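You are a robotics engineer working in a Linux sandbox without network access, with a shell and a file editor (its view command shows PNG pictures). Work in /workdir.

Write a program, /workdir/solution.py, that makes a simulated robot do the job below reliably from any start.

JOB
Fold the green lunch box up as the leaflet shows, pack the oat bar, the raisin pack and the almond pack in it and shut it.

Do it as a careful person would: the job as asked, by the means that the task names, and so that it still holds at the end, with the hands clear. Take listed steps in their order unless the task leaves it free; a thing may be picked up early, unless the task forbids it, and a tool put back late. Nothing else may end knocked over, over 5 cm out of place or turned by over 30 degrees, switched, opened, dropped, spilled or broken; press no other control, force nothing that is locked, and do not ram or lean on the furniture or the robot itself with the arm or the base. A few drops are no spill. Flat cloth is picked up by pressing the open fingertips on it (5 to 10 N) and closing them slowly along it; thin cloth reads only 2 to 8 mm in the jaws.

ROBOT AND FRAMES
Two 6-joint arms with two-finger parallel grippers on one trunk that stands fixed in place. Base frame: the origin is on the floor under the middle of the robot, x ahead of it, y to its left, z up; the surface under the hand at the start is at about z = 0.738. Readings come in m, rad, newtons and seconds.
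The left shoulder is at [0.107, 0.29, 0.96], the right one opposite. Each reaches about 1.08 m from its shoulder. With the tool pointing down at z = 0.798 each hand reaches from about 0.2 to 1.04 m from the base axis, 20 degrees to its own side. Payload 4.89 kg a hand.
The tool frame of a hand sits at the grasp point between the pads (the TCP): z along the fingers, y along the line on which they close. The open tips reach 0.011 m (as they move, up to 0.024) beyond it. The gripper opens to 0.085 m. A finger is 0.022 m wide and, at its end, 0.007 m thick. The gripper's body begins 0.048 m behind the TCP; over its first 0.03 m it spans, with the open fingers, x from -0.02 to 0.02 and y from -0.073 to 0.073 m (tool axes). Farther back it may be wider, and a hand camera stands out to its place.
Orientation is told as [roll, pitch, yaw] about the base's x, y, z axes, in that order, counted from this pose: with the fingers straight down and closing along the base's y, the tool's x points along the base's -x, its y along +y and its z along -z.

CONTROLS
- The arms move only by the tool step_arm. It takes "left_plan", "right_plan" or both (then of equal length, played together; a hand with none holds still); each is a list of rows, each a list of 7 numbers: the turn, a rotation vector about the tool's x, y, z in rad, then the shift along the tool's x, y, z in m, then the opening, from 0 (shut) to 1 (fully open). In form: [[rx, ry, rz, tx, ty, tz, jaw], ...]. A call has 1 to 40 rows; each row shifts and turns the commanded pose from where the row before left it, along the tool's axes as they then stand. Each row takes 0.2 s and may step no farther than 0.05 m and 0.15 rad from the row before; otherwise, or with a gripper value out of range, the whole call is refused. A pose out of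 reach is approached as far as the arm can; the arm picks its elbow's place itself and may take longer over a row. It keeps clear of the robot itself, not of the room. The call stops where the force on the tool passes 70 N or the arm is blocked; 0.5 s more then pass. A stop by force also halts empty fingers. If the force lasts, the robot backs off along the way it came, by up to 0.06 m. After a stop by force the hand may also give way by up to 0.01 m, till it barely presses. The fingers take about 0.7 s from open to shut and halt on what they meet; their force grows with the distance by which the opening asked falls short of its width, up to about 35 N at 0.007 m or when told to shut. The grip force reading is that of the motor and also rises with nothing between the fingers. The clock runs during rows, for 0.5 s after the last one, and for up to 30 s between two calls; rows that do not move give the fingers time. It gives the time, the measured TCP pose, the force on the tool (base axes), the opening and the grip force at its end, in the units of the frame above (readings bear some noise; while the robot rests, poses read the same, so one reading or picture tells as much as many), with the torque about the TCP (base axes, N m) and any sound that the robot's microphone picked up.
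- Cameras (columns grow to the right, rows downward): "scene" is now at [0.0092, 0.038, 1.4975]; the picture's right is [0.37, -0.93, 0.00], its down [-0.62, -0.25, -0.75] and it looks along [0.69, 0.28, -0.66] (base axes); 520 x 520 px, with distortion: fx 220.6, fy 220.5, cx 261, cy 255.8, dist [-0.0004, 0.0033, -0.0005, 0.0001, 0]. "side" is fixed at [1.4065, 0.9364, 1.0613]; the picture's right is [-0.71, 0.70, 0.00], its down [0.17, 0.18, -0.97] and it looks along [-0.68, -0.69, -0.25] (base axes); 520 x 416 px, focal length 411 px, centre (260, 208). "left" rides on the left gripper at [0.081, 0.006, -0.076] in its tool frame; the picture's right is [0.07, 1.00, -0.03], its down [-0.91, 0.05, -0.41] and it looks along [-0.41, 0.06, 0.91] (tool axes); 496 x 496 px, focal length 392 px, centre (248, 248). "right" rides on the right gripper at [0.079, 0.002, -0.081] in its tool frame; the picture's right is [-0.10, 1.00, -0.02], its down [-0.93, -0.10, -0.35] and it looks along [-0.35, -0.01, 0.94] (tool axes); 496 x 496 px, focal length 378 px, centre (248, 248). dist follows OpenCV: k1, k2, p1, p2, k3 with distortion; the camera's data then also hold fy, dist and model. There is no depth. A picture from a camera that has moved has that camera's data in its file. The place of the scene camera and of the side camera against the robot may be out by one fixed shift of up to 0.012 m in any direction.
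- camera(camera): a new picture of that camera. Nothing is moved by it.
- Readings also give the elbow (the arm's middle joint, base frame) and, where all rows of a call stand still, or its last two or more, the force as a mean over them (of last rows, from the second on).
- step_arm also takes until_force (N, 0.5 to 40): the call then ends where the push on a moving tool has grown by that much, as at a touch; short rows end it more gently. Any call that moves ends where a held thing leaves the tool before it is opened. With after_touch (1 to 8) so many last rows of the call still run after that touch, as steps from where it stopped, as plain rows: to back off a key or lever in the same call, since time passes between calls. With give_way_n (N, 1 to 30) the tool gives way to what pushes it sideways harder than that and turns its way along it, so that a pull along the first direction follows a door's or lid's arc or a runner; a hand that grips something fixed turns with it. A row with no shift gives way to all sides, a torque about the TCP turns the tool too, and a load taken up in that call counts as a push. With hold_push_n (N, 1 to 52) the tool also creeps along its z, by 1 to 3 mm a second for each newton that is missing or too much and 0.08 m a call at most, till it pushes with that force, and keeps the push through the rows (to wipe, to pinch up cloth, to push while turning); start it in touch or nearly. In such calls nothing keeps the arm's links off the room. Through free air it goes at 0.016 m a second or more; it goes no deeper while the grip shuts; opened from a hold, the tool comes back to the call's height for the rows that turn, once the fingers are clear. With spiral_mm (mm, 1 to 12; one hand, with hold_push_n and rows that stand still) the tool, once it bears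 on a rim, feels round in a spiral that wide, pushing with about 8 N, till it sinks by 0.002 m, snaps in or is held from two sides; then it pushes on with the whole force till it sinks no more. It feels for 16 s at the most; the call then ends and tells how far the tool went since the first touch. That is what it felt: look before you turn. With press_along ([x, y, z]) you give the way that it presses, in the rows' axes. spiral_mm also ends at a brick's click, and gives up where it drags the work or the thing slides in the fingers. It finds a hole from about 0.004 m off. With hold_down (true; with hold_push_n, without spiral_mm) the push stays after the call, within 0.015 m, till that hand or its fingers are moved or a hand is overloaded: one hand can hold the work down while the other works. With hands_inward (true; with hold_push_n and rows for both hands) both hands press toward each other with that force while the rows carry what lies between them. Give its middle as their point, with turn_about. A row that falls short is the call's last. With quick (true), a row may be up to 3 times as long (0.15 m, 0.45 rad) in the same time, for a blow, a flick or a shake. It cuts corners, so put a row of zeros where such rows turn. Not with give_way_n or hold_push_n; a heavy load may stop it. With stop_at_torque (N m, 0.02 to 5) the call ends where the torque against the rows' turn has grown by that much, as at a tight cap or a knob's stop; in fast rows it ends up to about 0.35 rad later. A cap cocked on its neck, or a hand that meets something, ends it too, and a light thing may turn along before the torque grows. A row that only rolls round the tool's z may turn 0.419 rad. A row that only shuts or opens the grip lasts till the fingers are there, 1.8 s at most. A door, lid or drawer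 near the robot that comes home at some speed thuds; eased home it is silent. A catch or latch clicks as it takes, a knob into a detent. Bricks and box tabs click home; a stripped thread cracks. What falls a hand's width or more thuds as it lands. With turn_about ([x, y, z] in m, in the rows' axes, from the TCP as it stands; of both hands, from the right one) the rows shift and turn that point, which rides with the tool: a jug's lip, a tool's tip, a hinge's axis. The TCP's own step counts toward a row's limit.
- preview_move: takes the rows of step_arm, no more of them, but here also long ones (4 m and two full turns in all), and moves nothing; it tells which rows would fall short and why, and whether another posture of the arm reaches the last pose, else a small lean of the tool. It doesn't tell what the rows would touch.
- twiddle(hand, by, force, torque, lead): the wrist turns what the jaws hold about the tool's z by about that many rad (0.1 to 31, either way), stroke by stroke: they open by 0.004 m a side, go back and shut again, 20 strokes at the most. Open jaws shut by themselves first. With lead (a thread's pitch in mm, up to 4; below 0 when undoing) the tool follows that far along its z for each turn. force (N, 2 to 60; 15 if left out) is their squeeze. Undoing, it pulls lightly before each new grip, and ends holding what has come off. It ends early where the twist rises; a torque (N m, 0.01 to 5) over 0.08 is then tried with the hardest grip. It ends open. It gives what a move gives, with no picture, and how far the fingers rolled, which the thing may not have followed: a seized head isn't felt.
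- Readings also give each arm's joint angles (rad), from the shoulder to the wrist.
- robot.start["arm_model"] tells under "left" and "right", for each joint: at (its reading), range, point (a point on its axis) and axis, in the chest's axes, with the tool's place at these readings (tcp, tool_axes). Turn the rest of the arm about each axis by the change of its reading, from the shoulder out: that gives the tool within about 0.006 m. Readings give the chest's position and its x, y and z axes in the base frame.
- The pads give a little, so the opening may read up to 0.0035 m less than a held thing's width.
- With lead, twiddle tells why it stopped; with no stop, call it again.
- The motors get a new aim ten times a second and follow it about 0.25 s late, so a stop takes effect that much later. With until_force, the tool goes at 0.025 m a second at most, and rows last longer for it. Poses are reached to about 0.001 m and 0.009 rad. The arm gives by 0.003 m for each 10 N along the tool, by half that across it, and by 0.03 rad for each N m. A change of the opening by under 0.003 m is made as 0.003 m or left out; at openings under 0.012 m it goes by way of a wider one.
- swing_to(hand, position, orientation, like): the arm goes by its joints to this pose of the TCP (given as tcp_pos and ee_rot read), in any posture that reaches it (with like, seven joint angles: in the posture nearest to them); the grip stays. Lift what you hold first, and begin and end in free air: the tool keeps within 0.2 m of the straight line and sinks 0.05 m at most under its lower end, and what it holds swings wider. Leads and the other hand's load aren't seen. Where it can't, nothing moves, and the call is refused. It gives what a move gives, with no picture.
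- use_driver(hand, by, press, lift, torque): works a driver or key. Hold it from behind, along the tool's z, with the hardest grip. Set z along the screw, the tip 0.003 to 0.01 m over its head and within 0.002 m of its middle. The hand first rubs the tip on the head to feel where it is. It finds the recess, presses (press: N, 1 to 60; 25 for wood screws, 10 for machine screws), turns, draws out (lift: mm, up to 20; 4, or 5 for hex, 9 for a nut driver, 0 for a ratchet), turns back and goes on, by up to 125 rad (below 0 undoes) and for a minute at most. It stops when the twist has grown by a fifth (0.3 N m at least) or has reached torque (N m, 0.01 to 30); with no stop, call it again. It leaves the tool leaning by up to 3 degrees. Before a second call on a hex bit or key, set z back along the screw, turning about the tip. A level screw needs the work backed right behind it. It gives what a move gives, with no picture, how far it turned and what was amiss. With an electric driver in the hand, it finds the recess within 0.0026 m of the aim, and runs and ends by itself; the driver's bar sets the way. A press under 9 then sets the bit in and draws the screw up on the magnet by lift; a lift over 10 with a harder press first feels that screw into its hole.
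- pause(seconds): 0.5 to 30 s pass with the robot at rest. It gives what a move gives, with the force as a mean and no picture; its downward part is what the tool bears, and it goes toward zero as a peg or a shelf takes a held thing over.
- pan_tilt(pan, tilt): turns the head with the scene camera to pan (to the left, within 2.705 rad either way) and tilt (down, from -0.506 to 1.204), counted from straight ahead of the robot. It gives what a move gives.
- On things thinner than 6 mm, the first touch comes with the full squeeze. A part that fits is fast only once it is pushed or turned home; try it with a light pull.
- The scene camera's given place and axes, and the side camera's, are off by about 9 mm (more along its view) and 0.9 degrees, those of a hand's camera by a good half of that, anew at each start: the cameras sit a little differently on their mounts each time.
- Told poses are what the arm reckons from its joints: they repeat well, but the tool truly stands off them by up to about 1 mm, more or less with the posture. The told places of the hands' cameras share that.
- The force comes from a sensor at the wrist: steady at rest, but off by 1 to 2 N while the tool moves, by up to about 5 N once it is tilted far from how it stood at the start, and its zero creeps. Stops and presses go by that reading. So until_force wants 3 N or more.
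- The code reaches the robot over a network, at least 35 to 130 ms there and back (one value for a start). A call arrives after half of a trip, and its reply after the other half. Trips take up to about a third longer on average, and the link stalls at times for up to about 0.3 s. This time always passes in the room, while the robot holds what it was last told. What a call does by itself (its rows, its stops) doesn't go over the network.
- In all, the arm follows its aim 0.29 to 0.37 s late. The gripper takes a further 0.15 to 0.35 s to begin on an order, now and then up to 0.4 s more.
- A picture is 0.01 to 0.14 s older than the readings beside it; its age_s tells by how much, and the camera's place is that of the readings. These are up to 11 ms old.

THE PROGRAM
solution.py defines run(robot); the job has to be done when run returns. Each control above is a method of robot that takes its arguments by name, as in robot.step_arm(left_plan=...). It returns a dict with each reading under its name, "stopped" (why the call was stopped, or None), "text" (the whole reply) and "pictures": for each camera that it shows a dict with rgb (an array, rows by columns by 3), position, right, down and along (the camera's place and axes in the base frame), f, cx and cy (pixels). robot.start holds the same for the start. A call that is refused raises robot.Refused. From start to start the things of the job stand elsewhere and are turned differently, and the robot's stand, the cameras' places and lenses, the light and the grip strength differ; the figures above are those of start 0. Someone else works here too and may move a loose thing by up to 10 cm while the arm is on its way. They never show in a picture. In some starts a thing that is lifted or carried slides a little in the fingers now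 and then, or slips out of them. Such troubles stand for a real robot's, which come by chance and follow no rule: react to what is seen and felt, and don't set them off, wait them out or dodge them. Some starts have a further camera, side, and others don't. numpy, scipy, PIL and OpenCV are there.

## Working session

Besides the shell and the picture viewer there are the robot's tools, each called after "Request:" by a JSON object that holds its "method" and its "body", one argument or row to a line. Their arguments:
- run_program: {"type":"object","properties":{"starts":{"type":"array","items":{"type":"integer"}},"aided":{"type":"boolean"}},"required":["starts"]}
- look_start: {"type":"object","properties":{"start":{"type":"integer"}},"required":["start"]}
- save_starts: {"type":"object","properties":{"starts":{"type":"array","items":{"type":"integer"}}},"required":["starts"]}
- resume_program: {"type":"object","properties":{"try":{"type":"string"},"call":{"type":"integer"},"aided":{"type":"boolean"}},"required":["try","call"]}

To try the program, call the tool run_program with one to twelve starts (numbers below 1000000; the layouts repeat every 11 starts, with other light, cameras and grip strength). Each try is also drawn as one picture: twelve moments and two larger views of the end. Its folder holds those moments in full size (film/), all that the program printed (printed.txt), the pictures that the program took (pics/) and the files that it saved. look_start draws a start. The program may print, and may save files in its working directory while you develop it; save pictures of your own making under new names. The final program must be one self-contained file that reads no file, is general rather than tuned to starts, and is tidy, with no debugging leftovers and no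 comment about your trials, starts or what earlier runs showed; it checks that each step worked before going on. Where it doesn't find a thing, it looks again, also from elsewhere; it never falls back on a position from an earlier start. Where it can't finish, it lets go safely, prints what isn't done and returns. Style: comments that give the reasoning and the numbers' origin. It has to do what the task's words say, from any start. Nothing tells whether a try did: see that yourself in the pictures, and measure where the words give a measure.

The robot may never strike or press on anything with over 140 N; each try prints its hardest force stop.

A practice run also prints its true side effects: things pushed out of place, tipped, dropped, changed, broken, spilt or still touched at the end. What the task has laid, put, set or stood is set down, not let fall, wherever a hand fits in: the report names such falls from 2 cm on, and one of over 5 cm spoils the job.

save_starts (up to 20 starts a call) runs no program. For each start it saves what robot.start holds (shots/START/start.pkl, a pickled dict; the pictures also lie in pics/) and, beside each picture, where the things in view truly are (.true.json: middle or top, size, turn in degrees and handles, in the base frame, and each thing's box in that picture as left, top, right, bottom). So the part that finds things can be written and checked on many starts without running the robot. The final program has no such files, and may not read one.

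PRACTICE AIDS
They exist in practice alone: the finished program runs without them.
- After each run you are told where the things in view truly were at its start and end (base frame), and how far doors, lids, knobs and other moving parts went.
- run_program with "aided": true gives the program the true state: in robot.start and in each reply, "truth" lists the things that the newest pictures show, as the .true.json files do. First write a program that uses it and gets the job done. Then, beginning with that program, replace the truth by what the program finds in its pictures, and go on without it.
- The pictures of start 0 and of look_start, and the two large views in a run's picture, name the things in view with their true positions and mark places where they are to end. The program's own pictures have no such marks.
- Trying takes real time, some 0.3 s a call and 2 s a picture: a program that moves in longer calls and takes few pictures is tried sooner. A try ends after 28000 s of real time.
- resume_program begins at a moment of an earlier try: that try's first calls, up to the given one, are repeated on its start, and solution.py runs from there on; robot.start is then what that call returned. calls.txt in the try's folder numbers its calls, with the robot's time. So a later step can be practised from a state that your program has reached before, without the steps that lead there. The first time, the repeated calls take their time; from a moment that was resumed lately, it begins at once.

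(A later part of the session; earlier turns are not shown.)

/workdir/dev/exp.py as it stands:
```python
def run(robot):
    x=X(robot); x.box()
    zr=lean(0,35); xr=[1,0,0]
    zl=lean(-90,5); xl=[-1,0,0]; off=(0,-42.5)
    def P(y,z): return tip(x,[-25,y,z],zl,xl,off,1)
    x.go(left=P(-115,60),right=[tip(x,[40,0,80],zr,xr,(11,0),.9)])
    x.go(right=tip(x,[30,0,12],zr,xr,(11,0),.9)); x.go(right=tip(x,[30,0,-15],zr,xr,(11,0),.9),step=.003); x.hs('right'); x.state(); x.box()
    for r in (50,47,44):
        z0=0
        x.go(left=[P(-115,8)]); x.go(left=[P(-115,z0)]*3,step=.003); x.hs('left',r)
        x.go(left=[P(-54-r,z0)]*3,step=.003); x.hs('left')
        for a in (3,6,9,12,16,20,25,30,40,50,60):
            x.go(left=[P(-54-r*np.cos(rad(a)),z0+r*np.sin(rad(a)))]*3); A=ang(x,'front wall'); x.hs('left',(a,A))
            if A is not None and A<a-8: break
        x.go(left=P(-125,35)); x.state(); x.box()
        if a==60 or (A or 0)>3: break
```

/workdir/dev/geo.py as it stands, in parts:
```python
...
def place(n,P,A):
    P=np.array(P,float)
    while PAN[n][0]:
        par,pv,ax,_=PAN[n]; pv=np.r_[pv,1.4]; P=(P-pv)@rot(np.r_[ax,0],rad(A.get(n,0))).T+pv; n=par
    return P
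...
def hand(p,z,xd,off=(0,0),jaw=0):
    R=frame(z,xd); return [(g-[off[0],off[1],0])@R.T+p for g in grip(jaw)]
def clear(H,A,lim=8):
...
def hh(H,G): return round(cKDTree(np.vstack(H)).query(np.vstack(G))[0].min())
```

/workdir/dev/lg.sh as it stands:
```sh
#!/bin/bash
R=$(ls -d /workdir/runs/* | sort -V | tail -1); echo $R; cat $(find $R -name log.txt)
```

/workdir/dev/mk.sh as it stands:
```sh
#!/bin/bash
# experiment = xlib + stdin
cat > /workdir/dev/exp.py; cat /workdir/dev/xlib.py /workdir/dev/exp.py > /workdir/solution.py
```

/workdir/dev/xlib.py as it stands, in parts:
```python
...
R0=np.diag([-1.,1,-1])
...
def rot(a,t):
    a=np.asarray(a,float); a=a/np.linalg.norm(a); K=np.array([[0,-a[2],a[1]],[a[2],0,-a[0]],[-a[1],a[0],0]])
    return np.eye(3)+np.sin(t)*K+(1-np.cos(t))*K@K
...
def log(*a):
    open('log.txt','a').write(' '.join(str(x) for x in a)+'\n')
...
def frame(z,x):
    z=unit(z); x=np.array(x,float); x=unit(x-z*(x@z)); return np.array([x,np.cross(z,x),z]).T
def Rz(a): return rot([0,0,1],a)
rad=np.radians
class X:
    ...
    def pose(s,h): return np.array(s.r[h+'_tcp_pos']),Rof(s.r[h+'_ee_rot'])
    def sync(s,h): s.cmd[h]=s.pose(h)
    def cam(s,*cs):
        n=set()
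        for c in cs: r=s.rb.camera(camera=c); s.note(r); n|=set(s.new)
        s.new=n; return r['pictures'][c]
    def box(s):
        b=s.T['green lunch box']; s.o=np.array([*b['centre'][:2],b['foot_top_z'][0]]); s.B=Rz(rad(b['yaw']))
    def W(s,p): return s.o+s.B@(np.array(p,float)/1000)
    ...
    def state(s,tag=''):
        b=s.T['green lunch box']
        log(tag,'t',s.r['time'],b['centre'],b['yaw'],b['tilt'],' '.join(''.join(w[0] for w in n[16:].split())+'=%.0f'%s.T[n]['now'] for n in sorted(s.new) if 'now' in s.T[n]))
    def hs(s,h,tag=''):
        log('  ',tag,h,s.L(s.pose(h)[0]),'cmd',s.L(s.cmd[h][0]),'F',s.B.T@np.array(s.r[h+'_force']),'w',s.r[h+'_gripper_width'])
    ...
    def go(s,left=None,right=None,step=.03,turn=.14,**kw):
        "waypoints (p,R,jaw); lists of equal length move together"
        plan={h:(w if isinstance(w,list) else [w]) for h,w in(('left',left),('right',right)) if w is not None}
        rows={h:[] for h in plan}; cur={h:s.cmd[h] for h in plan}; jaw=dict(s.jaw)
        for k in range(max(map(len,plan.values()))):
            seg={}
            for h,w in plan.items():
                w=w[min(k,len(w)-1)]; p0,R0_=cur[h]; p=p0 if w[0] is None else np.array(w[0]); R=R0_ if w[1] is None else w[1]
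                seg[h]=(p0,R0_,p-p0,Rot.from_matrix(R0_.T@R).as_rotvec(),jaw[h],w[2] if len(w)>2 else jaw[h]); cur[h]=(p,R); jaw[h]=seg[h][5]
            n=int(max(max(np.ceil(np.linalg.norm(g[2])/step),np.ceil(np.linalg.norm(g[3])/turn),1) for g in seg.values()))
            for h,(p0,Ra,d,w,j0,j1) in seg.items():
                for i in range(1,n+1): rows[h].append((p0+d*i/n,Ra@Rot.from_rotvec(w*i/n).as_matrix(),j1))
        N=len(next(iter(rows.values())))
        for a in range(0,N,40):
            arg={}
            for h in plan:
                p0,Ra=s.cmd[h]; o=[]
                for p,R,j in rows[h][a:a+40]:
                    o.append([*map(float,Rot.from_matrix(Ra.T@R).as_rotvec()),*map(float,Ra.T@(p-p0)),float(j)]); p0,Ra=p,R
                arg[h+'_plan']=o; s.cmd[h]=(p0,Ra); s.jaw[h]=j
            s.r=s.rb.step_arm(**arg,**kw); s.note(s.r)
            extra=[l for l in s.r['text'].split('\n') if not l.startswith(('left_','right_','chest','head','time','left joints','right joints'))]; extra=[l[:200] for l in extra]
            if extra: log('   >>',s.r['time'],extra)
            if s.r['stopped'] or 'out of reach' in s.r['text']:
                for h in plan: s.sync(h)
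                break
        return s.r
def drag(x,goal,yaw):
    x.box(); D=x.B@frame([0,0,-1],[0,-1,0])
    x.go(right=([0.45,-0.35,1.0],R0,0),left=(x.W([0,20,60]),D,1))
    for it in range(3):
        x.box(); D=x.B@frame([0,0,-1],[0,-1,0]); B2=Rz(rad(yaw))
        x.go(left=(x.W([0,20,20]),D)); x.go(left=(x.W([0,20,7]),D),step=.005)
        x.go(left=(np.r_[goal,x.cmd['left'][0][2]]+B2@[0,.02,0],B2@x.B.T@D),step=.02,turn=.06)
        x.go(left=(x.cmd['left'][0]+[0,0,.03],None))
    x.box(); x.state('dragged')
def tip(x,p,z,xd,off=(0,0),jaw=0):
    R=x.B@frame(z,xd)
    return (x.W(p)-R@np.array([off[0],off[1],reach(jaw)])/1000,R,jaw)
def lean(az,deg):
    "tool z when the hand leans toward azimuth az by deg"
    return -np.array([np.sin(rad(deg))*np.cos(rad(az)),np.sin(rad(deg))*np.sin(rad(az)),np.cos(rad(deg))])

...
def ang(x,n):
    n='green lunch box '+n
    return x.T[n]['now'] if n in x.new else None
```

```bash
cd /workdir; cat > /tmp/t.py <<'E'
import sys; sys.path.insert(0,'/workdir/dev')
from geo import *
for x0,y0,az,ln in ((60,-45,-25,45),(70,-45,-20,45),(70,-45,-30,40),(40,-45,-35,45)):
    xd=[np.cos(rad(az)),np.sin(rad(az)),0]
    H=hand([x0,y0,3],lean(az,ln),xd,(11,0),0)
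    G=hand([-40,-75,150],lean(90,0),[-1,0,0],(0,42.6),1)
    print('hold1',x0,y0,az,ln,clear(H,{'bw':123,'l':10},15),hh(H,G))
E
python3 /tmp/t.py
cat >> dev/xlib.py <<'E'
def press(x,h,px,py,az,ln,xaz,jaw=0,F=32):
    z=lean(az,ln); xd=[np.cos(rad(xaz)),np.sin(rad(xaz)),0]; R=frame(z,xd)
    low=11*abs(R[2,0])+(6+42.6*jaw)*abs(R[2,1])
    P=lambda d:tip(x,np.array([px,py,3+low])-z*d,z,xd,(0,0),jaw)
    x.go(**{h:[P(130),P(12)]}); p,R,j=P(0)
    x.go(**{h:[P(0),(p-[0,0,F/1850],R,j)]},step=.005); x.hs(h,'press')
def unpress(x,h,d=.13):
    p,R=x.pose(h); x.go(**{h:[(p+[0,0,.002],R)]},step=.008); x.go(**{h:[(p-R[:,2]*d,R)]})
def up(x,h,z):
    p=x.cmd[h][0].copy(); p[2]=x.W([0,0,z])[2]; x.go(**{h:(p,None)})
def padpose(x,hinge,az,xd,r,a,ln,t=0,dz=0):
    "tip edge of the outer finger's pad at radius r, angle a, t behind the mid-plane"
    o=np.array([np.cos(rad(az)),np.sin(rad(az)),0]); U=np.array([0,0,1.]); z=lean(az,ln)
    sy=np.sign(frame(z,xd)[:,1]@o); a=rad(a)
    p=np.r_[hinge,1.4+dz]+r*(o*np.cos(a)+U*np.sin(a))+t*(o*np.sin(a)-U*np.cos(a))
    return tip(x,p,z,xd,(0,42.6*sy),1)
def lift(x,h,hinge,az,xd,L,pre,A,name,high=130,slow=True):
    P=lambda r,a,dz=0:padpose(x,hinge,az,xd,r,a,5,1.4*np.cos(rad(a))**2,dz)
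    x.go(**{h:[P(L+7,0,high),P(L+7,0,8)]}); x.go(**{h:[P(L+7,0),P(L-pre,0),P(L-pre,0),P(L-pre,0)]},step=.003); x.hs(h,'pre')
    if slow:
        for a0,a1 in zip([0,8,16,24,40],[8,16,24,40,A]):
            x.go(**{h:[P(L-pre,a) for a in np.linspace(a0,a1,2+(a1-a0)//4)]+[P(L-pre,a1)]*2}); x.hs(h,(a1,[ang(x,n) for n in name]))
    else:
        x.go(**{h:[P(L-pre,a) for a in np.linspace(0,A,A//4)]}); x.hs(h,(A,[ang(x,n) for n in name]))
    x.go(**{h:[P(L-pre+(A-a)*.1,a) for a in np.linspace(A,A-30,6)]+[P(L+8,A-30)]}); x.state('lifted')
def bend(x,h,hinge,az,xd,L,a0,A,name,back=40):
    def P(a,out=0):
        ln=np.interp(a,[40,100],[20,0]); 
        if a<90-ln:
            p,R,j=padpose(x,hinge,az,xd,L+out,a,ln,1.4); return p+R[:,2]*.010,R,j
        return padpose(x,hinge,az,xd,L-10,a,ln,1.4)
    x.go(**{h:[P(a0,12),P(a0-8,8),P(a0-8,0)]},step=.015)
    x.go(**{h:[P(a) for a in np.linspace(a0-8,A,20)]+[P(A)]*2}); x.hs(h,('bent',[ang(x,n) for n in name]))
    x.go(**{h:[P(a) for a in np.linspace(A,A-back,8)]}); x.state('rest')
E
dev/mk.sh <<'E'
def run(robot):
    x=X(robot); t=x.T['raisin pack']; c=np.array(t['centre']); R=Rz(rad(t['yaw']))@R0
    x.go(right=[(c+[0,0,.1],R,1),(c+[0,0,.019],R,1)]); x.go(right=[(None,None,.42)]*3); log(x.r['right_gripper_width'],x.r['right_grasp_force'])
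    d=np.array([.5,-.3,c[2]])
    x.go(right=[(c+[0,0,.1],R),(d+[0,0,.1],R),(d+[0,0,.02],R)]); x.go(right=[(None,None,1)]*3); x.go(right=(d+[0,0,.2],R0))
    drag(x,[.58,0],-90)
    x.go(left=tip(x,[-100,100,200],[0,0,-1],[-1,0,0],jaw=1))
    x.r=robot.pause(seconds=.5)
    press(x,'right',55,-45,-30,45,-30); x.box()
    lift(x,'left',(-25,54),90,[-1,0,0],209,3,80,['back wall','lid','tuck flap']); x.box()
    bend(x,'left',(-25,54),90,[-1,0,0],209,42,128,['back wall','lid','tuck flap'],45)
    up(x,'left',260); x.cam('scene','side')
    unpress(x,'right'); x.box()
    x.go(left=tip(x,[-100,-100,230],[0,0,-1],[-1,0,0],jaw=1))
    x.r=robot.pause(seconds=.5)
    press(x,'right',25,15,-15,25,-90,F=38); x.box()
    lift(x,'left',(-30,-54),-90,[-1,0,0],54.4,4.5,72,['front wall'],slow=False); x.box()
    bend(x,'left',(-30,-54),-90,[-1,0,0],54.4,38,123,['front wall'],45)
    up(x,'left',160); x.cam('scene','side')
E
```

```text
hold1 60 -45 -25 45 tip:floor=0 tip:fw=2 body:rlw=-0 table=3 123
hold1 70 -45 -20 45 tip:floor=0 tip:fw=1 tip:rfe=15 tip:row=11 body:rlw=2 table=3 135
hold1 70 -45 -30 40 tip:floor=0 tip:fw=2 tip:row=11 body:rlw=3 table=15 122
hold1 40 -45 -35 45 tip:floor=0 tip:fw=2 body:l=15 body:rlw=7 table=3 100
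```

Request:
{"method": "run_program", "body": {
  "starts": [0],
  "aided": true
}}

```text
start 0: the program ran to its end; ended at 109 s after 52 calls; force stops 0; side effects: lunch box is still touched; picture: runs/014_start0/film.png
truly, at the start (base frame, m): green lunch box middle [0.788, 0.311, 0.739], turned -148.0 degrees; oat bar middle [1.1, 0.37, 0.746], turned -80.0 degrees; green lunch box inside top [0.79, 0.307, 0.741], turned -148.0 degrees; raisin pack middle [0.569, 0.049, 0.745], turned 63.0 degrees; almond pack middle [0.989, 0.563, 0.745], turned -96.0 degrees; green lunch box right front ear middle [0.652, 0.32, 0.739], turned to 0.0 degrees (shut 90.0, open 0.0); green lunch box right inner wall middle [0.636, 0.216, 0.739], turned to -0.0 degrees (shut 90.0, open 0.0); green lunch box right wall top middle [0.662, 0.232, 0.739], turned to -0.0 degrees (shut 90.0, open 0.0); green lunch box front wall middle [0.745, 0.38, 0.739], turned to -0.0 degrees (shut 90.0, open 0.0); green lunch box right outer wall middle [0.688, 0.248, 0.739], turned to 0.0 degrees (shut 90.0, open 0.0); green lunch box right back ear middle [0.737, 0.184, 0.739], turned to -0.0 degrees (shut 90.0, open 0.0); green lunch box right lid wing middle [0.79, 0.12, 0.739], turned to 0.0 degrees (shut 90.0, open 0.0); green lunch box left front ear middle [0.84, 0.438, 0.739], turned to 0.0 degrees (shut 90.0, open 0.0)
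truly, at the end (base frame, m): green lunch box middle [0.576, 0.011, 0.739], turned -103.0 degrees; oat bar middle [1.1, 0.37, 0.746], turned -80.0 degrees; green lunch box inside top [0.58, 0.01, 0.741], turned -103.0 degrees; raisin pack middle [0.501, -0.3, 0.745], turned 63.0 degrees; almond pack middle [0.989, 0.563, 0.745], turned -96.0 degrees; green lunch box back wall middle [0.656, -0.008, 0.739], turned to 0.0 degrees (shut 90.0, open 0.0); green lunch box right outer wall middle [0.549, -0.105, 0.739], turned to 0.0 degrees (shut 90.0, open 0.0); green lunch box front wall middle [0.497, 0.029, 0.739], turned to 0.0 degrees (shut 90.0, open 0.0); green lunch box right back ear middle [0.629, -0.115, 0.739], turned to 0.0 degrees (shut 90.0, open 0.0); green lunch box right wall top middle [0.543, -0.135, 0.739], turned to 0.1 degrees (shut 90.0, open 0.0); green lunch box right front ear middle [0.473, -0.079, 0.739], turned to 0.0 degrees (shut 90.0, open 0.0); green lunch box right inner wall middle [0.536, -0.164, 0.739], turned to 0.0 degrees (shut 90.0, open 0.0); green lunch box lid middle [0.733, -0.026, 0.739], turned to 0.0 degrees (shut 90.0, open 0.0); green lunch box left outer wall middle [0.603, 0.126, 0.739], turned to 0.0 degrees (shut 90.0, open 0.0); green lunch box left back ear middle [0.679, 0.101, 0.739], turned to 0.1 degrees (shut 90.0, open 0.0); green lunch box right lid wing middle [0.712, -0.123, 0.739], turned to 0.0 degrees (shut 90.0, open 0.0)
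truly, parts that move: green lunch box right front ear turns from 90 (shut) to 0 (open) degrees: 0 at the start, 0 to 0 on the way, 0 at the end; green lunch box right inner wall turns from 90 (shut) to 0 (open) degrees: -0 at the start, -0 to -0 on the way, 0 at the end; green lunch box right wall top turns from 90 (shut) to 0 (open) degrees: -0 at the start, -0 to 0.1 on the way, 0.1 at the end; green lunch box front wall turns from 90 (shut) to 0 (open) degrees: -0 at the start, -0 to 0.1 on the way, 0 at the end; green lunch box right outer wall turns from 90 (shut) to 0 (open) degrees: 0 at the start, 0 to 0.1 on the way, 0 at the end; green lunch box right back ear turns from 90 (shut) to 0 (open) degrees: -0 at the start, -0 to -0 on the way, 0 at the end; green lunch box right lid wing turns from 90 (shut) to 0 (open) degrees: 0 at the start, 0 to 0 on the way, 0 at the end; green lunch box left front ear turns from 90 (shut) to 0 (open) degrees: 0 at the start, 0 to 0.1 on the way, 0.1 at the end
```

```bash
cd /workdir; dev/lg.sh | cut -c1-200
```

```text
/workdir/runs/014_start0
0.038 9.2
   >> 24.4 ['stopped in row 2 (left hand): the held thing left the tool; the commanded pose is now the measured one']
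dragged t 35.6 [0.575, 0.01, 0.739] -103.0 0 bw=0 fw=0 lbe=0 lfe=0 low=0 lwt=-0 l=-0 rbe=0 rfe=0 row=0 rwt=0
   press right [ 70.2 -54.   26.3] cmd [ 69.8 -53.5  10.5] F [ 2.2 -6.4 40.7] w 0.0
   pre left [-25.6 219.   16.6] cmd [-25.  218.5  14.7] F [0.8 2.2 2. ] w 0.0852
   (8, [-0.0, -0.0, -0.0]) left [-25.2 216.8  44. ] cmd [-25.  216.7  43.4] F [ 0.4  0.5 -0.5] w 0.0852
   (16, [-0.0, -0.0, -0.0]) left [-25.1 210.5  72.3] cmd [-25.  210.9  71.6] F [ 0.1  1.7 -0.2] w 0.0852
   (24, [-0.0, -0.0, -0.0]) left [-25.9 201.1  99.5] cmd [-25.  201.2  98.8] F [ 0.4  0.4 -0.5] w 0.0852
   (40, [-0.0, -0.0, -0.0]) left [-25.2 170.5 148.5] cmd [-25.  170.9 147.9] F [-0.3  1.  -0.1] w 0.0852
   (80, [-0.0, None, None]) left [-24.5  48.6 219.3] cmd [-25.   48.3 218.9] F [ 0.5  0.5 -0.1] w 0.0852
lifted t 65.1 [0.576, 0.011, 0.739] -103.0 0 bw=-0 fw=0 lfe=0 llw=0 low=0 l=0 rbe=0 rfe=0 riw=0 row=0 rwt=0
   >> 66.8 ['left hand out of reach, approached as far as the arm can: row 5 (row 5: joint 3 at its end (1 is at the shoulder); short by 0.006 m and 0.0 rad)']
   ('bent', [-0.0, None, None]) left [ -25.4 -109.7  170.5] cmd [ -25.  -110.   170.1] F [0.3 1.2 0. ] w 0.0852
rest t 74.1 [0.576, 0.011, 0.739] -103.0 0 bw=-0 fw=0 lbe=0 lfe=0 low=0 rbe=0 rfe=0 riw=0 rlw=0 row=0 rwt=0
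   press right [35.1 13.  25. ] cmd [34.8 12.4  7.9] F [ 5.6 -7.3 38.5] w 0.0
   pre left [-29.9 -62.3  16.5] cmd [-30.  -62.4  14.7] F [-0.1 -1.6  2.9] w 0.0852
   (72, [0.0]) left [-30.5 -28.7  64.7] cmd [-30.  -28.1  63.5] F [-0.2  0.4 -0.1] w 0.0852
lifted t 98.3 [0.576, 0.011, 0.739] -103.0 0 bw=0 fw=0 lfe=0 low=0 lwt=-0 l=0 rbe=0 rfe=0 riw=0 row=0 rwt=0
   ('bent', [0.0]) left [-30.7  11.4  51.8] cmd [-30.   11.6  50.4] F [ 0.7 -0.2 -0.1] w 0.0852
rest t 107.2 [0.576, 0.011, 0.739] -103.0 0 bw=0 fw=0 lbe=0 lfe=0 low=0 lwt=-0 rbe=0 rfe=0 riw=0 row=0 rwt=0
```

```bash
cd /workdir; python3 - <<'E'
s=open('dev/xlib.py').read()
s=s.replace("x.go(**{h:[P(L+7,0),P(L-pre,0),P(L-pre,0),P(L-pre,0)]},step=.003); x.hs(h,'pre')",
"x.go(**{h:P(L+7,0,-6)},step=.002,until_force=3); dz=(x.pose(h)[0][2]-P(L+7,0)[0][2])*1000; log('table dz',round(dz,1)); Q=P; P=lambda r,a,d=0:Q(r,a,d+dz)\n    x.go(**{h:[P(L+7,0,-1.3),P(L-pre,0,-1.3),P(L-pre,0),P(L-pre,0),P(L-pre,0)]},step=.003); x.hs(h,'pre')")
a=s.index('def drag');b=s.index('def tip')
s=s[:a]+'''def drag(x,goal,yaw):
    x.box(); D=x.B@frame([0,0,-1],[0,-1,0])
    x.go(right=([0.45,-0.35,1.0],R0,0),left=(x.W([0,0,60]),D,1))
    for it in range(8):
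        x.box(); x.state('drag'); D=x.B@frame([0,0,-1],[0,-1,0]); d=np.array(goal)-x.o[:2]; da=rad(yaw-x.T['green lunch box']['yaw'])
        m=np.linalg.norm(d)+abs(da)*.15
        if m<.008: break
        k=min(1,.15/m)
        x.go(left=(x.W([0,0,18]),D)); x.go(left=(x.W([0,0,6]),D),step=.005)
        x.go(left=(x.cmd['left'][0]+np.r_[d*k,0],Rz(da*k)@D),step=.02,turn=.08)
        x.go(left=(x.cmd['left'][0]+[0,0,.015],None))
    x.box()
'''+s[b:]
open('dev/xlib.py','w').write(s)
E
sed -i 's/drag(x,\[.58,0\],-90)/drag(x,[.56,0],-90)/' dev/exp.py; cat dev/xlib.py dev/exp.py > solution.py
```

```text
(no output)
```

Request:
{"method": "run_program", "body": {
  "starts": [0],
  "aided": true
}}

```text
start 0: the program ran to its end; ended at 129 s after 74 calls; force stops 0; side effects: lunch box is still touched; picture: runs/015_start0/film.png
truly, at the start (base frame, m): green lunch box middle [0.788, 0.311, 0.739], turned -148.0 degrees; oat bar middle [1.1, 0.37, 0.746], turned -80.0 degrees; green lunch box inside top [0.79, 0.307, 0.741], turned -148.0 degrees; raisin pack middle [0.569, 0.049, 0.745], turned 63.0 degrees; almond pack middle [0.989, 0.563, 0.745], turned -96.0 degrees; green lunch box right front ear middle [0.652, 0.32, 0.739], turned to 0.0 degrees (shut 90.0, open 0.0); green lunch box right inner wall middle [0.636, 0.216, 0.739], turned to -0.0 degrees (shut 90.0, open 0.0); green lunch box right wall top middle [0.662, 0.232, 0.739], turned to -0.0 degrees (shut 90.0, open 0.0); green lunch box front wall middle [0.745, 0.38, 0.739], turned to -0.0 degrees (shut 90.0, open 0.0); green lunch box right outer wall middle [0.688, 0.248, 0.739], turned to 0.0 degrees (shut 90.0, open 0.0); green lunch box right back ear middle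 [0.737, 0.184, 0.739], turned to -0.0 degrees (shut 90.0, open 0.0); green lunch box right lid wing middle [0.79, 0.12, 0.739], turned to 0.0 degrees (shut 90.0, open 0.0); green lunch box left front ear middle [0.84, 0.438, 0.739], turned to 0.0 degrees (shut 90.0, open 0.0)
truly, at the end (base frame, m): green lunch box middle [0.563, 0.001, 0.739], turned -94.0 degrees; oat bar middle [1.1, 0.37, 0.746], turned -80.0 degrees; green lunch box inside top [0.567, 0.001, 0.741], turned -94.0 degrees; raisin pack middle [0.501, -0.3, 0.745], turned 63.0 degrees; almond pack middle [0.989, 0.563, 0.745], turned -96.0 degrees; green lunch box back wall middle [0.644, -0.004, 0.739], turned to -0.0 degrees (shut 90.0, open 0.0); green lunch box right outer wall middle [0.555, -0.117, 0.739], turned to 0.2 degrees (shut 90.0, open 0.0); green lunch box front wall middle [0.482, 0.007, 0.74], turned to 1.1 degrees (shut 90.0, open 0.0); green lunch box right back ear middle [0.635, -0.115, 0.739], turned to 0.0 degrees (shut 90.0, open 0.0); green lunch box right wall top middle [0.553, -0.148, 0.739], turned to -0.1 degrees (shut 90.0, open 0.0); green lunch box right front ear middle [0.475, -0.104, 0.74], turned to 0.7 degrees (shut 90.0, open 0.0); green lunch box right inner wall middle [0.55, -0.178, 0.739], turned to -0.0 degrees (shut 90.0, open 0.0); green lunch box left outer wall middle [0.571, 0.12, 0.739], turned to 0.5 degrees (shut 90.0, open 0.0); green lunch box lid middle [0.724, -0.01, 0.741], turned to 2.1 degrees (shut 90.0, open 0.0); green lunch box left back ear middle [0.65, 0.107, 0.739], turned to 0.1 degrees (shut 90.0, open 0.0); green lunch box right lid wing middle [0.718, -0.109, 0.741], turned to -0.0 degrees (shut 90.0, open 0.0)
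truly, parts that move: green lunch box right front ear turns from 90 (shut) to 0 (open) degrees: 0 at the start, 0 to 0.7 on the way, 0.7 at the end; green lunch box right inner wall turns from 90 (shut) to 0 (open) degrees: -0 at the start, -0 to -0 on the way, -0 at the end; green lunch box right wall top turns from 90 (shut) to 0 (open) degrees: -0 at the start, -0.1 to -0 on the way, -0.1 at the end; green lunch box front wall turns from 90 (shut) to 0 (open) degrees: -0 at the start, -0 to 3.4 on the way, 1.1 at the end; green lunch box right outer wall turns from 90 (shut) to 0 (open) degrees: 0 at the start, 0 to 0.6 on the way, 0.2 at the end; green lunch box right back ear turns from 90 (shut) to 0 (open) degrees: -0 at the start, -0 to -0 on the way, 0 at the end; green lunch box right lid wing turns from 90 (shut) to 0 (open) degrees: 0 at the start, 0 to 0 on the way, -0 at the end; green lunch box left front ear turns from 90 (shut) to 0 (open) degrees: 0 at the start, 0 to 0.1 on the way, 0.1 at the end
```

```bash
cd /workdir; dev/lg.sh | cut -c1-160
```

```text
/workdir/runs/015_start0
0.038 9.2
drag t 16.6 [0.788, 0.311, 0.739] -148.0 0 bw=-0 fw=-0 lbe=-0 lfe=0 low=0 lwt=-0 l=0 rbe=-0 rfe=0 row=0 rwt=-0
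   >> 21.8 ['stopped in row 1 (left hand): the held thing left the tool; the commanded pose is now the measured one']
drag t 21.8 [0.735, 0.24, 0.739] -135.0 0 bw=-0 fw=0 lbe=0 lfe=0 low=0 l=0 rbe=0 rfe=0 riw=-0 row=0 rwt=-0
   >> 26.7 ['stopped in row 1 (left hand): the held thing left the tool; the commanded pose is now the measured one']
drag t 26.7 [0.681, 0.17, 0.739] -124.0 0 bw=-0 fw=0 lbe=0 lfe=0 low=0 l=0 rbe=0 rfe=0 riw=-0 row=0 rwt=-0
   >> 31.5 ['stopped in row 1 (left hand): the held thing left the tool; the commanded pose is now the measured one']
drag t 31.5 [0.626, 0.101, 0.739] -112.0 0 bw=0 fw=0 lbe=0 lfe=0 low=0 l=-0 rbe=0 rfe=0 riw=-0 row=0 rwt=-0
   >> 36.4 ['stopped in row 1 (left hand): the held thing left the tool; the commanded pose is now the measured one']
drag t 36.4 [0.575, 0.032, 0.739] -100.0 0 bw=-0 fw=0 lbe=0 lfe=0 low=0 l=-0 rbe=0 rfe=0 riw=-0 row=0 rwt=-0
   >> 40.6 ['stopped in row 1 (left hand): the held thing left the tool; the commanded pose is now the measured one']
drag t 40.6 [0.561, 0.006, 0.739] -94.0 0 bw=0 fw=0 lbe=0 lfe=0 low=0 lwt=0 l=-0 rbe=0 rfe=0 row=0 rwt=-0
drag t 44.5 [0.56, 0.003, 0.739] -93.0 0 bw=-0 fw=0 lbe=0 lfe=0 low=0 lwt=0 l=-0 rbe=0 rfe=0 row=0 rwt=-0
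drag t 48.4 [0.559, 0.002, 0.739] -93.0 0 bw=0 fw=0 lbe=0 lfe=0 low=0 lwt=0 l=-0 rbe=0 rfe=0 row=0 rwt=-0
   press right [ 69.4 -52.9  26.2] cmd [ 69.8 -53.5  10.5] F [ 0.9 -6.9 41.8] w 0.0
   >> 66.9 ["stopped in row 8 (left hand): the force on the tool changed by as much as was asked; the commanded pose now lies on the row's line, as far along as
table dz -1.0
   pre left [-25.3 220.1  14.1] cmd [-25.  218.5  13.7] F [-0.5  3.8  1.1] w 0.0852
   (8, [3.9, 3.8, 0.7]) left [-25.4 216.8  42.2] cmd [-25.  216.7  42.4] F [ 0.   1.5 -0.2] w 0.0852
   (16, [7.0, 6.9, 1.9]) left [-25.2 211.5  70.8] cmd [-25.  210.9  70.6] F [-1.1  3.7 -0.1] w 0.0852
   (24, [10.0, 10.5, 3.3]) left [-25.2 202.3  98.1] cmd [-25.  201.2  97.8] F [-1.2  4.4  0.5] w 0.0852
   (40, [-0.3, 2.0, 0.9]) left [-25.1 171.5 146.6] cmd [-25.  170.9 146.9] F [ 0.1  0.1 -0.3] w 0.0852
   (80, [-0.3, None, None]) left [-25.3  49.9 218.2] cmd [-25.   48.3 218. ] F [ 0.6  0.4 -0.1] w 0.0852
lifted t 82.6 [0.558, 0.002, 0.739] -93.0 0 bw=-0 fw=1 lfe=0 llw=-0 l=2 rbe=-0 rfe=1 riw=-0 row=0 rwt=-0 tf=1
   ('bent', [-0.3, None, None]) left [ -25.8 -108.8  172.1] cmd [ -25.  -110.   170.1] F [0.5 0.5 0.1] w 0.0852
rest t 92.0 [0.558, 0.002, 0.739] -93.0 0 bw=-0 fw=1 lbe=0 lfe=0 low=1 rbe=-0 rfe=1 riw=-0 rlw=-0 row=0 rwt=-0
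   press right [34.2 13.4 26.3] cmd [34.8 12.4  7.9] F [-0.3 -1.2  3.4] w 0.0
   >> 109.5 ["stopped in row 8 (left hand): the force on the tool changed by as much as was asked; the commanded pose now lies on the row's line, as far along a
table dz -0.8
   pre left [-30.5 -62.3  14.2] cmd [-30.  -62.4  13.9] F [-0.8 -1.9  1.2] w 0.0852
   (72, [1.1]) left [-30.2 -27.9  62.8] cmd [-30.  -28.1  62.7] F [ 0.4  0.2 -0.1] w 0.0852
lifted t 118.1 [0.563, 0.001, 0.739] -94.0 0 bw=0 fw=1 lfe=0 low=0 lwt=0 l=2 rbe=0 rfe=1 riw=-0 row=0 rwt=-0
   ('bent', [1.1]) left [-30.3  11.6  50.3] cmd [-30.   11.6  50.4] F [0.3 0.3 0.1] w 0.0852
rest t 127.0 [0.563, 0.001, 0.739] -94.0 0 bw=-0 fw=1 lbe=0 lfe=0 low=0 lwt=0 rbe=0 rfe=1 riw=-0 row=0 rwt=-0
```

```bash
cd /workdir
cat > /tmp/t.py <<'E'
import sys; sys.path.insert(0,'/workdir/dev')
from geo import *
for x0,y0,az,ln in ((60,-25,-45,45),(70,-25,-40,50),(50,-25,-55,45),(60,-25,-50,50)):
    xd=[np.cos(rad(az)),np.sin(rad(az)),0]
    H=hand([x0,y0,3],lean(az,ln),-np.array(xd),(-11,0),0)
    G=hand([-40,-75,150],lean(90,0),[-1,0,0],(0,42.6),1)
    print('hold1',x0,y0,az,ln,clear(H,{'bw':123,'l':12},15),hh(H,G))
E
python3 /tmp/t.py; grep -n pause runs/015_start0/calls.txt
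python3 - <<'E'
s=open('dev/xlib.py').read()
s=s.replace("x.go(**{h:[P(0),(p-[0,0,F/1850],R,j)]},step=.005); x.hs(h,'press')",
"x.go(**{h:[P(1)]},step=.005); x.go(**{h:[(None,None)]*6},hold_push_n=F,press_along=list(-R[2]),hold_down=True); x.hs(h,'press')")
s=s.replace("p,R=x.pose(h); x.go(**{h:[(p+[0,0,.002],R)]},step=.008); x.go(**{h:[(p-R[:,2]*d,R)]})",
"x.hs(h,'still'); x.sync(h); p,R=x.pose(h); x.go(**{h:[(p+[0,0,.01],R)]*3},step=.008); x.hs(h,'unpress'); x.go(**{h:[(p-R[:,2]*d,R)]}); x.hs(h,'free'); x.sync(h)")
s=s.replace("if extra: log","extra=[l for l in extra if 'as much as was asked' not in l]\n            if extra: log")
open('dev/xlib.py','w').write(s)
E
dev/mk.sh <<'E'
def run(robot):
    x=X(robot); x.box()
    press(x,'right',30,-10,-45,45,-45); x.box()
    lift(x,'left',(-25,54),90,[-1,0,0],209,3,80,['back wall','lid','tuck flap']); x.box()
    unpress(x,'right'); x.box()
E
```

```text
hold1 60 -25 -45 45 tip:floor=0 body:l=-1 body:tf=-1 body:rlw=-1 70
hold1 70 -25 -40 50 tip:floor=0 tip:fw=15 tip:row=9 body:l=1 body:tf=-1 body:rlw=-1 85
hold1 50 -25 -55 45 tip:floor=0 body:l=-1 body:tf=-1 body:rlw=-1 61
hold1 60 -25 -50 50 tip:floor=0 tip:fw=15 body:l=-1 body:tf=-1 body:rlw=-0 75
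40:40 56.4 s pause
61:61 99.1 s pause
```

Request:
{"method": "resume_program", "body": {
  "try": "015_start0",
  "call": 40,
  "aided": true
}}

```text
start 0: the program ran to its end; ended at 87 s after 14 calls; force stops 0; side effects: none; picture: runs/016_start0/film.png
truly, at the start (base frame, m): green lunch box middle [0.788, 0.311, 0.739], turned -148.0 degrees; oat bar middle [1.1, 0.37, 0.746], turned -80.0 degrees; green lunch box inside top [0.79, 0.307, 0.741], turned -148.0 degrees; raisin pack middle [0.569, 0.049, 0.745], turned 63.0 degrees; almond pack middle [0.989, 0.563, 0.745], turned -96.0 degrees; green lunch box right front ear middle [0.652, 0.32, 0.739], turned to 0.0 degrees (shut 90.0, open 0.0); green lunch box right inner wall middle [0.636, 0.216, 0.739], turned to -0.0 degrees (shut 90.0, open 0.0); green lunch box right wall top middle [0.662, 0.232, 0.739], turned to -0.0 degrees (shut 90.0, open 0.0); green lunch box front wall middle [0.745, 0.38, 0.739], turned to -0.0 degrees (shut 90.0, open 0.0); green lunch box right outer wall middle [0.688, 0.248, 0.739], turned to 0.0 degrees (shut 90.0, open 0.0); green lunch box right back ear middle [0.737, 0.184, 0.739], turned to -0.0 degrees (shut 90.0, open 0.0); green lunch box right lid wing middle [0.79, 0.12, 0.739], turned to 0.0 degrees (shut 90.0, open 0.0); green lunch box left front ear middle [0.84, 0.438, 0.739], turned to 0.0 degrees (shut 90.0, open 0.0)
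truly, at the end (base frame, m): green lunch box middle [0.558, 0.001, 0.739], turned -93.0 degrees; oat bar middle [1.1, 0.37, 0.746], turned -80.0 degrees; green lunch box inside top [0.562, 0.001, 0.741], turned -93.0 degrees; raisin pack middle [0.501, -0.3, 0.745], turned 63.0 degrees; almond pack middle [0.989, 0.563, 0.745], turned -96.0 degrees; green lunch box right front ear middle [0.471, -0.105, 0.739], turned to 0.1 degrees (shut 90.0, open 0.0); green lunch box right outer wall middle [0.551, -0.117, 0.739], turned to 0.0 degrees (shut 90.0, open 0.0); green lunch box right wall top middle [0.549, -0.148, 0.739], turned to -0.0 degrees (shut 90.0, open 0.0); green lunch box front wall middle [0.477, 0.006, 0.739], turned to 0.1 degrees (shut 90.0, open 0.0); green lunch box right inner wall middle [0.548, -0.178, 0.739], turned to -0.0 degrees (shut 90.0, open 0.0); green lunch box lid middle [0.719, -0.008, 0.739], turned to 0.3 degrees (shut 90.0, open 0.0); green lunch box left lid wing middle [0.725, 0.091, 0.739], turned to 0.1 degrees (shut 90.0, open 0.0); green lunch box right back ear middle [0.631, -0.114, 0.739], turned to 0.0 degrees (shut 90.0, open 0.0); green lunch box back wall middle [0.639, -0.004, 0.739], turned to -0.0 degrees (shut 90.0, open 0.0); green lunch box tuck flap middle [0.795, -0.012, 0.74], turned to 0.4 degrees (shut 90.0, open 0.0); green lunch box left back ear middle [0.644, 0.107, 0.739], turned to 0.1 degrees (shut 90.0, open 0.0)
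truly, parts that move: green lunch box right front ear turns from 90 (shut) to 0 (open) degrees: 0 at the start, 0 to 0.1 on the way, 0.1 at the end; green lunch box right inner wall turns from 90 (shut) to 0 (open) degrees: -0 at the start, -0 to -0 on the way, -0 at the end; green lunch box right wall top turns from 90 (shut) to 0 (open) degrees: -0 at the start, -0 to -0 on the way, -0 at the end; green lunch box front wall turns from 90 (shut) to 0 (open) degrees: -0 at the start, -0 to 0.1 on the way, 0.1 at the end; green lunch box right outer wall turns from 90 (shut) to 0 (open) degrees: 0 at the start, 0 to 0.1 on the way, 0 at the end; green lunch box right back ear turns from 90 (shut) to 0 (open) degrees: -0 at the start, -0 to -0 on the way, 0 at the end; green lunch box right lid wing turns from 90 (shut) to 0 (open) degrees: 0 at the start, 0 to 0 on the way, 0 at the end; green lunch box left front ear turns from 90 (shut) to 0 (open) degrees: 0 at the start, 0 to 0.1 on the way, 0.1 at the end
```

```bash
cd /workdir; dev/lg.sh | cut -c1-260
```

```text
/workdir/runs/016_start0
   press right [ 43.  -22.5  26.2] cmd [ 42.6 -22.6  28.5] F [-0.2 -4.6 33.2] w 0.0
table dz -0.7
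   pre left [-25.4 220.8  14.3] cmd [-25.  218.5  14. ] F [ 1.1  7.  -0.3] w 0.0852
   (8, [3.9, 5.0, 1.6]) left [-25.5 218.2  43.1] cmd [-25.  216.7  42.7] F [-0.4  5.  -0.3] w 0.0852
   (16, [8.3, 9.3, 3.2]) left [-25.6 211.8  71.2] cmd [-25.  210.9  70.9] F [0.  4.8 0. ] w 0.0852
   (24, [13.2, 12.9, 4.2]) left [-25.4 201.7  97.8] cmd [-25.  201.2  98.1] F [-0.   3.9  0. ] w 0.0852
   (40, [-0.0, 0.4, 0.4]) left [-25.4 171.2 147.4] cmd [-25.  170.9 147.2] F [ 0.  -0.2 -0.4] w 0.0852
   (80, [-0.0, 0.4, None]) left [-25.8  49.  218.3] cmd [-25.   48.3 218.3] F [-0.1  0.6 -0.2] w 0.0852
lifted t 84.0 [0.559, 0.002, 0.739] -93.0 0 bw=-0 fw=0 lbe=0 lfe=0 low=0 l=0 rbe=0 rfe=0 riw=-0 row=0 rwt=-0
   still right [ 43.  -22.5  26.2] cmd [ 42.6 -22.6  28.5] F [-0.2 -4.2 33. ] w 0.0
   unpress right [ 42.7 -22.2  26.7] cmd [ 43.  -22.5  36.2] F [-0.6 -2.1  9.8] w 0.0
   free right [107.8 -88.1 104.7] cmd [109.7 -89.  115.8] F [-1.2 -2.  -0.2] w 0.0
```

```bash
cd /workdir
python3 - <<'E'
s=open('dev/xlib.py').read()
a=s.index('def unpress');b=s.index('def up(')
s=s[:a]+'''def unpress(x,h,d=.13):
    x.hs(h,'still'); x.sync(h); p,R=x.pose(h); x.go(**{h:[(p+[0,0,.022],R)]*2},step=.012); x.sync(h); x.go(**{h:[(x.cmd[h][0]-R[:,2]*d,R)]})
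def sidelift(x,h,c,az,xd,hinge,axis,pre,A,name,jaw=1,ln=7,high=100,follow=.45):
    o=np.array([np.cos(rad(az)),np.sin(rad(az)),0]); z=lean(az,ln); sy=np.sign(frame(z,xd)[:,1]@o); hg=np.r_[hinge,1.4]; dz=0
    def P(out,a=0,d=0):
        G=rot(axis,rad(min(a,15+follow*(a-15))))
        return tip(x,hg+rot(axis,rad(a))@(np.r_[c,0]+o*out-hg)+[0,0,d+dz],G@z,G@np.array(xd,float),(0,42.6*jaw*sy),jaw)
    x.go(**{h:[P(7,0,high),P(7,0,8)]}); x.go(**{h:P(7,0,-6)},step=.002,until_force=3); dz=(x.pose(h)[0][2]-P(7)[0][2])*1000; log('table dz',round(dz,1))
    x.go(**{h:[P(7,0,-1.3),P(-pre,0,-1.3),P(-pre),P(-pre),P(-pre)]},step=.003); x.hs(h,'pre')
    for a0,a1 in zip([0,12,24,45],[12,24,45,A]):
        x.go(**{h:[P(-pre,a) for a in np.linspace(a0,a1,2+(a1-a0)//5)]+[P(-pre,a1)]*2}); x.hs(h,(a1,[ang(x,n) for n in name]))
    x.go(**{h:[P(-pre,a) for a in np.linspace(A,A-30,6)]+[P(10,A-30),P(10,A-30,40)]}); x.state('lifted')
'''+s[b:]
open('dev/xlib.py','w').write(s)
E
cat > /tmp/t.py <<'E'
import sys; sys.path.insert(0,'/workdir/dev')
from geo import *
for x0,y0,az,ln in ((45,-22,-55,42),(45,-22,-65,40),(40,-25,-60,40)):
    xd=[np.cos(rad(az)),np.sin(rad(az)),0]
    H=hand([x0,y0,3],lean(az,ln),np.array(xd),(11,0),.8)
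    G=hand([-40,-50,170],lean(90,0),[-1,0,0],(0,42.6),1)
    Q=rot([1,0,0],rad(48)); G2=hand(place('bw',[-75,228,0],{'bw':90}),Q@lean(180,7),Q@[0,-1,0],(0,-42.6),1)
    print('hold1',x0,y0,az,ln,clear(H,{'bw':123,'l':10},15),hh(H,G),hh(H,G2),clear(G2,{'bw':90}))
E
python3 /tmp/t.py
dev/mk.sh <<'E'
def run(robot):
    x=X(robot); x.box()
    press(x,'right',45,-22,-55,42,-55,.8,40); x.box()
    N=['back wall','lid','tuck flap']
    sidelift(x,'left',(-75,228),180,[0,-1,0],(0,54),[1,0,0],3.5,85,N); x.box()
    up(x,'left',230)
    x.go(left=tip(x,[-30,180,220],[0,0,-1],[-1,0,0],jaw=1))
    bend(x,'left',(-35,54),90,[-1,0,0],209,47,128,N,45)
    up(x,'left',260); x.cam('scene','side')
    unpress(x,'right'); x.box()
    x.go(left=tip(x,[-100,-100,230],[0,0,-1],[-1,0,0],jaw=1))
    x.r=robot.pause(seconds=.5)
    press(x,'right',25,15,-15,25,-90,F=40); x.box()
    lift(x,'left',(-30,-54),-90,[-1,0,0],54.4,5,72,['front wall'],slow=False); x.box()
    bend(x,'left',(-30,-54),-90,[-1,0,0],54.4,38,123,['front wall'],45)
    up(x,'left',160); x.cam('scene','side')
E
```

```text
hold1 45 -22 -55 42 tip:floor=0 tip:fw=5 tip:row=6 body:l=3 body:tf=3 body:rfe=14 body:rlw=2 table=5 93 135 tip:tf=-1
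hold1 45 -22 -65 40 tip:floor=0 tip:fw=10 tip:row=4 body:l=3 body:tf=1 body:rlw=4 table=9 80 121 tip:tf=-1
hold1 40 -25 -60 40 tip:floor=0 tip:fw=5 tip:row=9 body:l=3 body:tf=1 body:rlw=4 table=9 83 123 tip:tf=-1
```

Request:
{"method": "resume_program", "body": {
  "try": "015_start0",
  "call": 40,
  "aided": true
}}

```text
start 0: the program ran to its end; ended at 134 s after 37 calls; force stops 0; side effects: lunch box is still touched; picture: runs/017_start0/film.png
truly, at the start (base frame, m): green lunch box middle [0.788, 0.311, 0.739], turned -148.0 degrees; oat bar middle [1.1, 0.37, 0.746], turned -80.0 degrees; green lunch box inside top [0.79, 0.307, 0.741], turned -148.0 degrees; raisin pack middle [0.569, 0.049, 0.745], turned 63.0 degrees; almond pack middle [0.989, 0.563, 0.745], turned -96.0 degrees; green lunch box right front ear middle [0.652, 0.32, 0.739], turned to 0.0 degrees (shut 90.0, open 0.0); green lunch box right inner wall middle [0.636, 0.216, 0.739], turned to -0.0 degrees (shut 90.0, open 0.0); green lunch box right wall top middle [0.662, 0.232, 0.739], turned to -0.0 degrees (shut 90.0, open 0.0); green lunch box front wall middle [0.745, 0.38, 0.739], turned to -0.0 degrees (shut 90.0, open 0.0); green lunch box right outer wall middle [0.688, 0.248, 0.739], turned to 0.0 degrees (shut 90.0, open 0.0); green lunch box right back ear middle [0.737, 0.184, 0.739], turned to -0.0 degrees (shut 90.0, open 0.0); green lunch box right lid wing middle [0.79, 0.12, 0.739], turned to 0.0 degrees (shut 90.0, open 0.0); green lunch box left front ear middle [0.84, 0.438, 0.739], turned to 0.0 degrees (shut 90.0, open 0.0)
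truly, at the end (base frame, m): green lunch box middle [0.561, 0.001, 0.739], turned -94.0 degrees; oat bar middle [1.1, 0.37, 0.746], turned -80.0 degrees; green lunch box inside top [0.565, 0.001, 0.741], turned -94.0 degrees; raisin pack middle [0.501, -0.3, 0.745], turned 63.0 degrees; almond pack middle [0.989, 0.563, 0.745], turned -96.0 degrees; green lunch box back wall middle [0.643, -0.004, 0.739], turned to 0.1 degrees (shut 90.0, open 0.0); green lunch box right outer wall middle [0.553, -0.117, 0.739], turned to 0.1 degrees (shut 90.0, open 0.0); green lunch box front wall middle [0.48, 0.007, 0.739], turned to 0.1 degrees (shut 90.0, open 0.0); green lunch box right back ear middle [0.633, -0.115, 0.739], turned to 0.0 degrees (shut 90.0, open 0.0); green lunch box right wall top middle [0.551, -0.148, 0.739], turned to -0.0 degrees (shut 90.0, open 0.0); green lunch box right front ear middle [0.474, -0.104, 0.739], turned to 0.1 degrees (shut 90.0, open 0.0); green lunch box right inner wall middle [0.549, -0.178, 0.739], turned to -0.0 degrees (shut 90.0, open 0.0); green lunch box lid middle [0.722, -0.01, 0.739], turned to -0.1 degrees (shut 90.0, open 0.0); green lunch box left outer wall middle [0.569, 0.12, 0.739], turned to 0.1 degrees (shut 90.0, open 0.0); green lunch box left back ear middle [0.649, 0.107, 0.739], turned to 0.1 degrees (shut 90.0, open 0.0); green lunch box right lid wing middle [0.716, -0.109, 0.739], turned to 0.2 degrees (shut 90.0, open 0.0)
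truly, parts that move: green lunch box right front ear turns from 90 (shut) to 0 (open) degrees: 0 at the start, 0 to 0.1 on the way, 0.1 at the end; green lunch box right inner wall turns from 90 (shut) to 0 (open) degrees: -0 at the start, -0 to -0 on the way, -0 at the end; green lunch box right wall top turns from 90 (shut) to 0 (open) degrees: -0 at the start, -0 to -0 on the way, -0 at the end; green lunch box front wall turns from 90 (shut) to 0 (open) degrees: -0 at the start, -0 to 0.1 on the way, 0.1 at the end; green lunch box right outer wall turns from 90 (shut) to 0 (open) degrees: 0 at the start, 0 to 0.1 on the way, 0.1 at the end; green lunch box right back ear turns from 90 (shut) to 0 (open) degrees: -0 at the start, -0 to -0 on the way, 0 at the end; green lunch box right lid wing turns from 90 (shut) to 0 (open) degrees: 0 at the start, 0 to 0.2 on the way, 0.2 at the end; green lunch box left front ear turns from 90 (shut) to 0 (open) degrees: 0 at the start, 0 to 0.1 on the way, 0.1 at the end
```

```bash
cd /workdir; dev/lg.sh | cut -c1-260
```

```text
/workdir/runs/017_start0
   press right [ 51.6 -32.2  20.7] cmd [ 51.9 -31.8  23.7] F [-0.5 -2.4 40.4] w 0.0712
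table dz -0.7
   pre left [-32.3 228.5  15.7] cmd [-30.6 228.   15.4] F [-4.6  1.2  2.1] w 0.0852
   (12, [0.1, -0.2, 0.1]) left [-30.5 221.2  51.6] cmd [-30.6 221.1  51.3] F [-0.1  0.9  0. ] w 0.0852
   (24, [0.1, -0.2, 0.1]) left [-30.7 208.7  84.8] cmd [-30.6 208.3  85.4] F [-0.3  1.2 -0.1] w 0.0852
   (45, [0.1, -0.2, 0.1]) left [-30.6 171.3 136.7] cmd [-30.6 170.3 136.9] F [-0.8  1.2  0.5] w 0.0852
   (85, [0.1, None, None]) left [-31.1  59.5 184.6] cmd [-30.6  58.9 185. ] F [-1.3  2.1  1.3] w 0.0852
lifted t 83.6 [0.559, 0.002, 0.739] -93.0 0 bw=0 fw=0 lbe=0 lfe=0 low=0 l=-0 rbe=0 rfe=0 riw=-0 row=0 rwt=-0
   ('bent', [0.1, None, None]) left [ -35.6 -109.1  169.3] cmd [ -35.  -110.   170.1] F [0.5 0.5 0.4] w 0.0852
rest t 97.3 [0.559, 0.002, 0.739] -93.0 0 bw=0 fw=0 lbe=0 lfe=0 low=0 l=-0 rbe=0 rfe=0 riw=-0 row=0 rwt=-0
   still right [ 51.6 -32.1  20.7] cmd [ 51.9 -31.8  23.7] F [-0.7 -1.5 39.7] w 0.0712
   >> 99.7 ['stopped in row 3 (right hand): the held thing left the tool; the commanded pose is now the measured one']
   press right [35.1 12.6 24.8] cmd [35.3 12.3 29.3] F [ 3.3 -8.  39.1] w 0.0
table dz -0.3
   pre left [-29.8 -65.4  13.8] cmd [-30.  -61.9  14.4] F [-1.8 -8.4  2.1] w 0.0856
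   (72, [0.1]) left [-29.4 -28.2  62.6] cmd [-30.  -27.9  62.7] F [-0.   0.1 -0.5] w 0.0852
lifted t 123.8 [0.561, 0.001, 0.739] -94.0 0 bw=0 fw=0 lfe=0 low=0 lwt=0 l=-0 rbe=0 rfe=0 riw=-0 row=0 rwt=-0
   ('bent', [0.1]) left [-29.7  11.9  50.2] cmd [-30.   11.6  50.4] F [0.5 0.1 0.4] w 0.0852
rest t 132.6 [0.561, 0.001, 0.739] -94.0 0 bw=0 fw=0 lbe=0 lfe=0 low=0 lwt=0 rbe=0 rfe=0 riw=-0 row=0 rwt=-0
```

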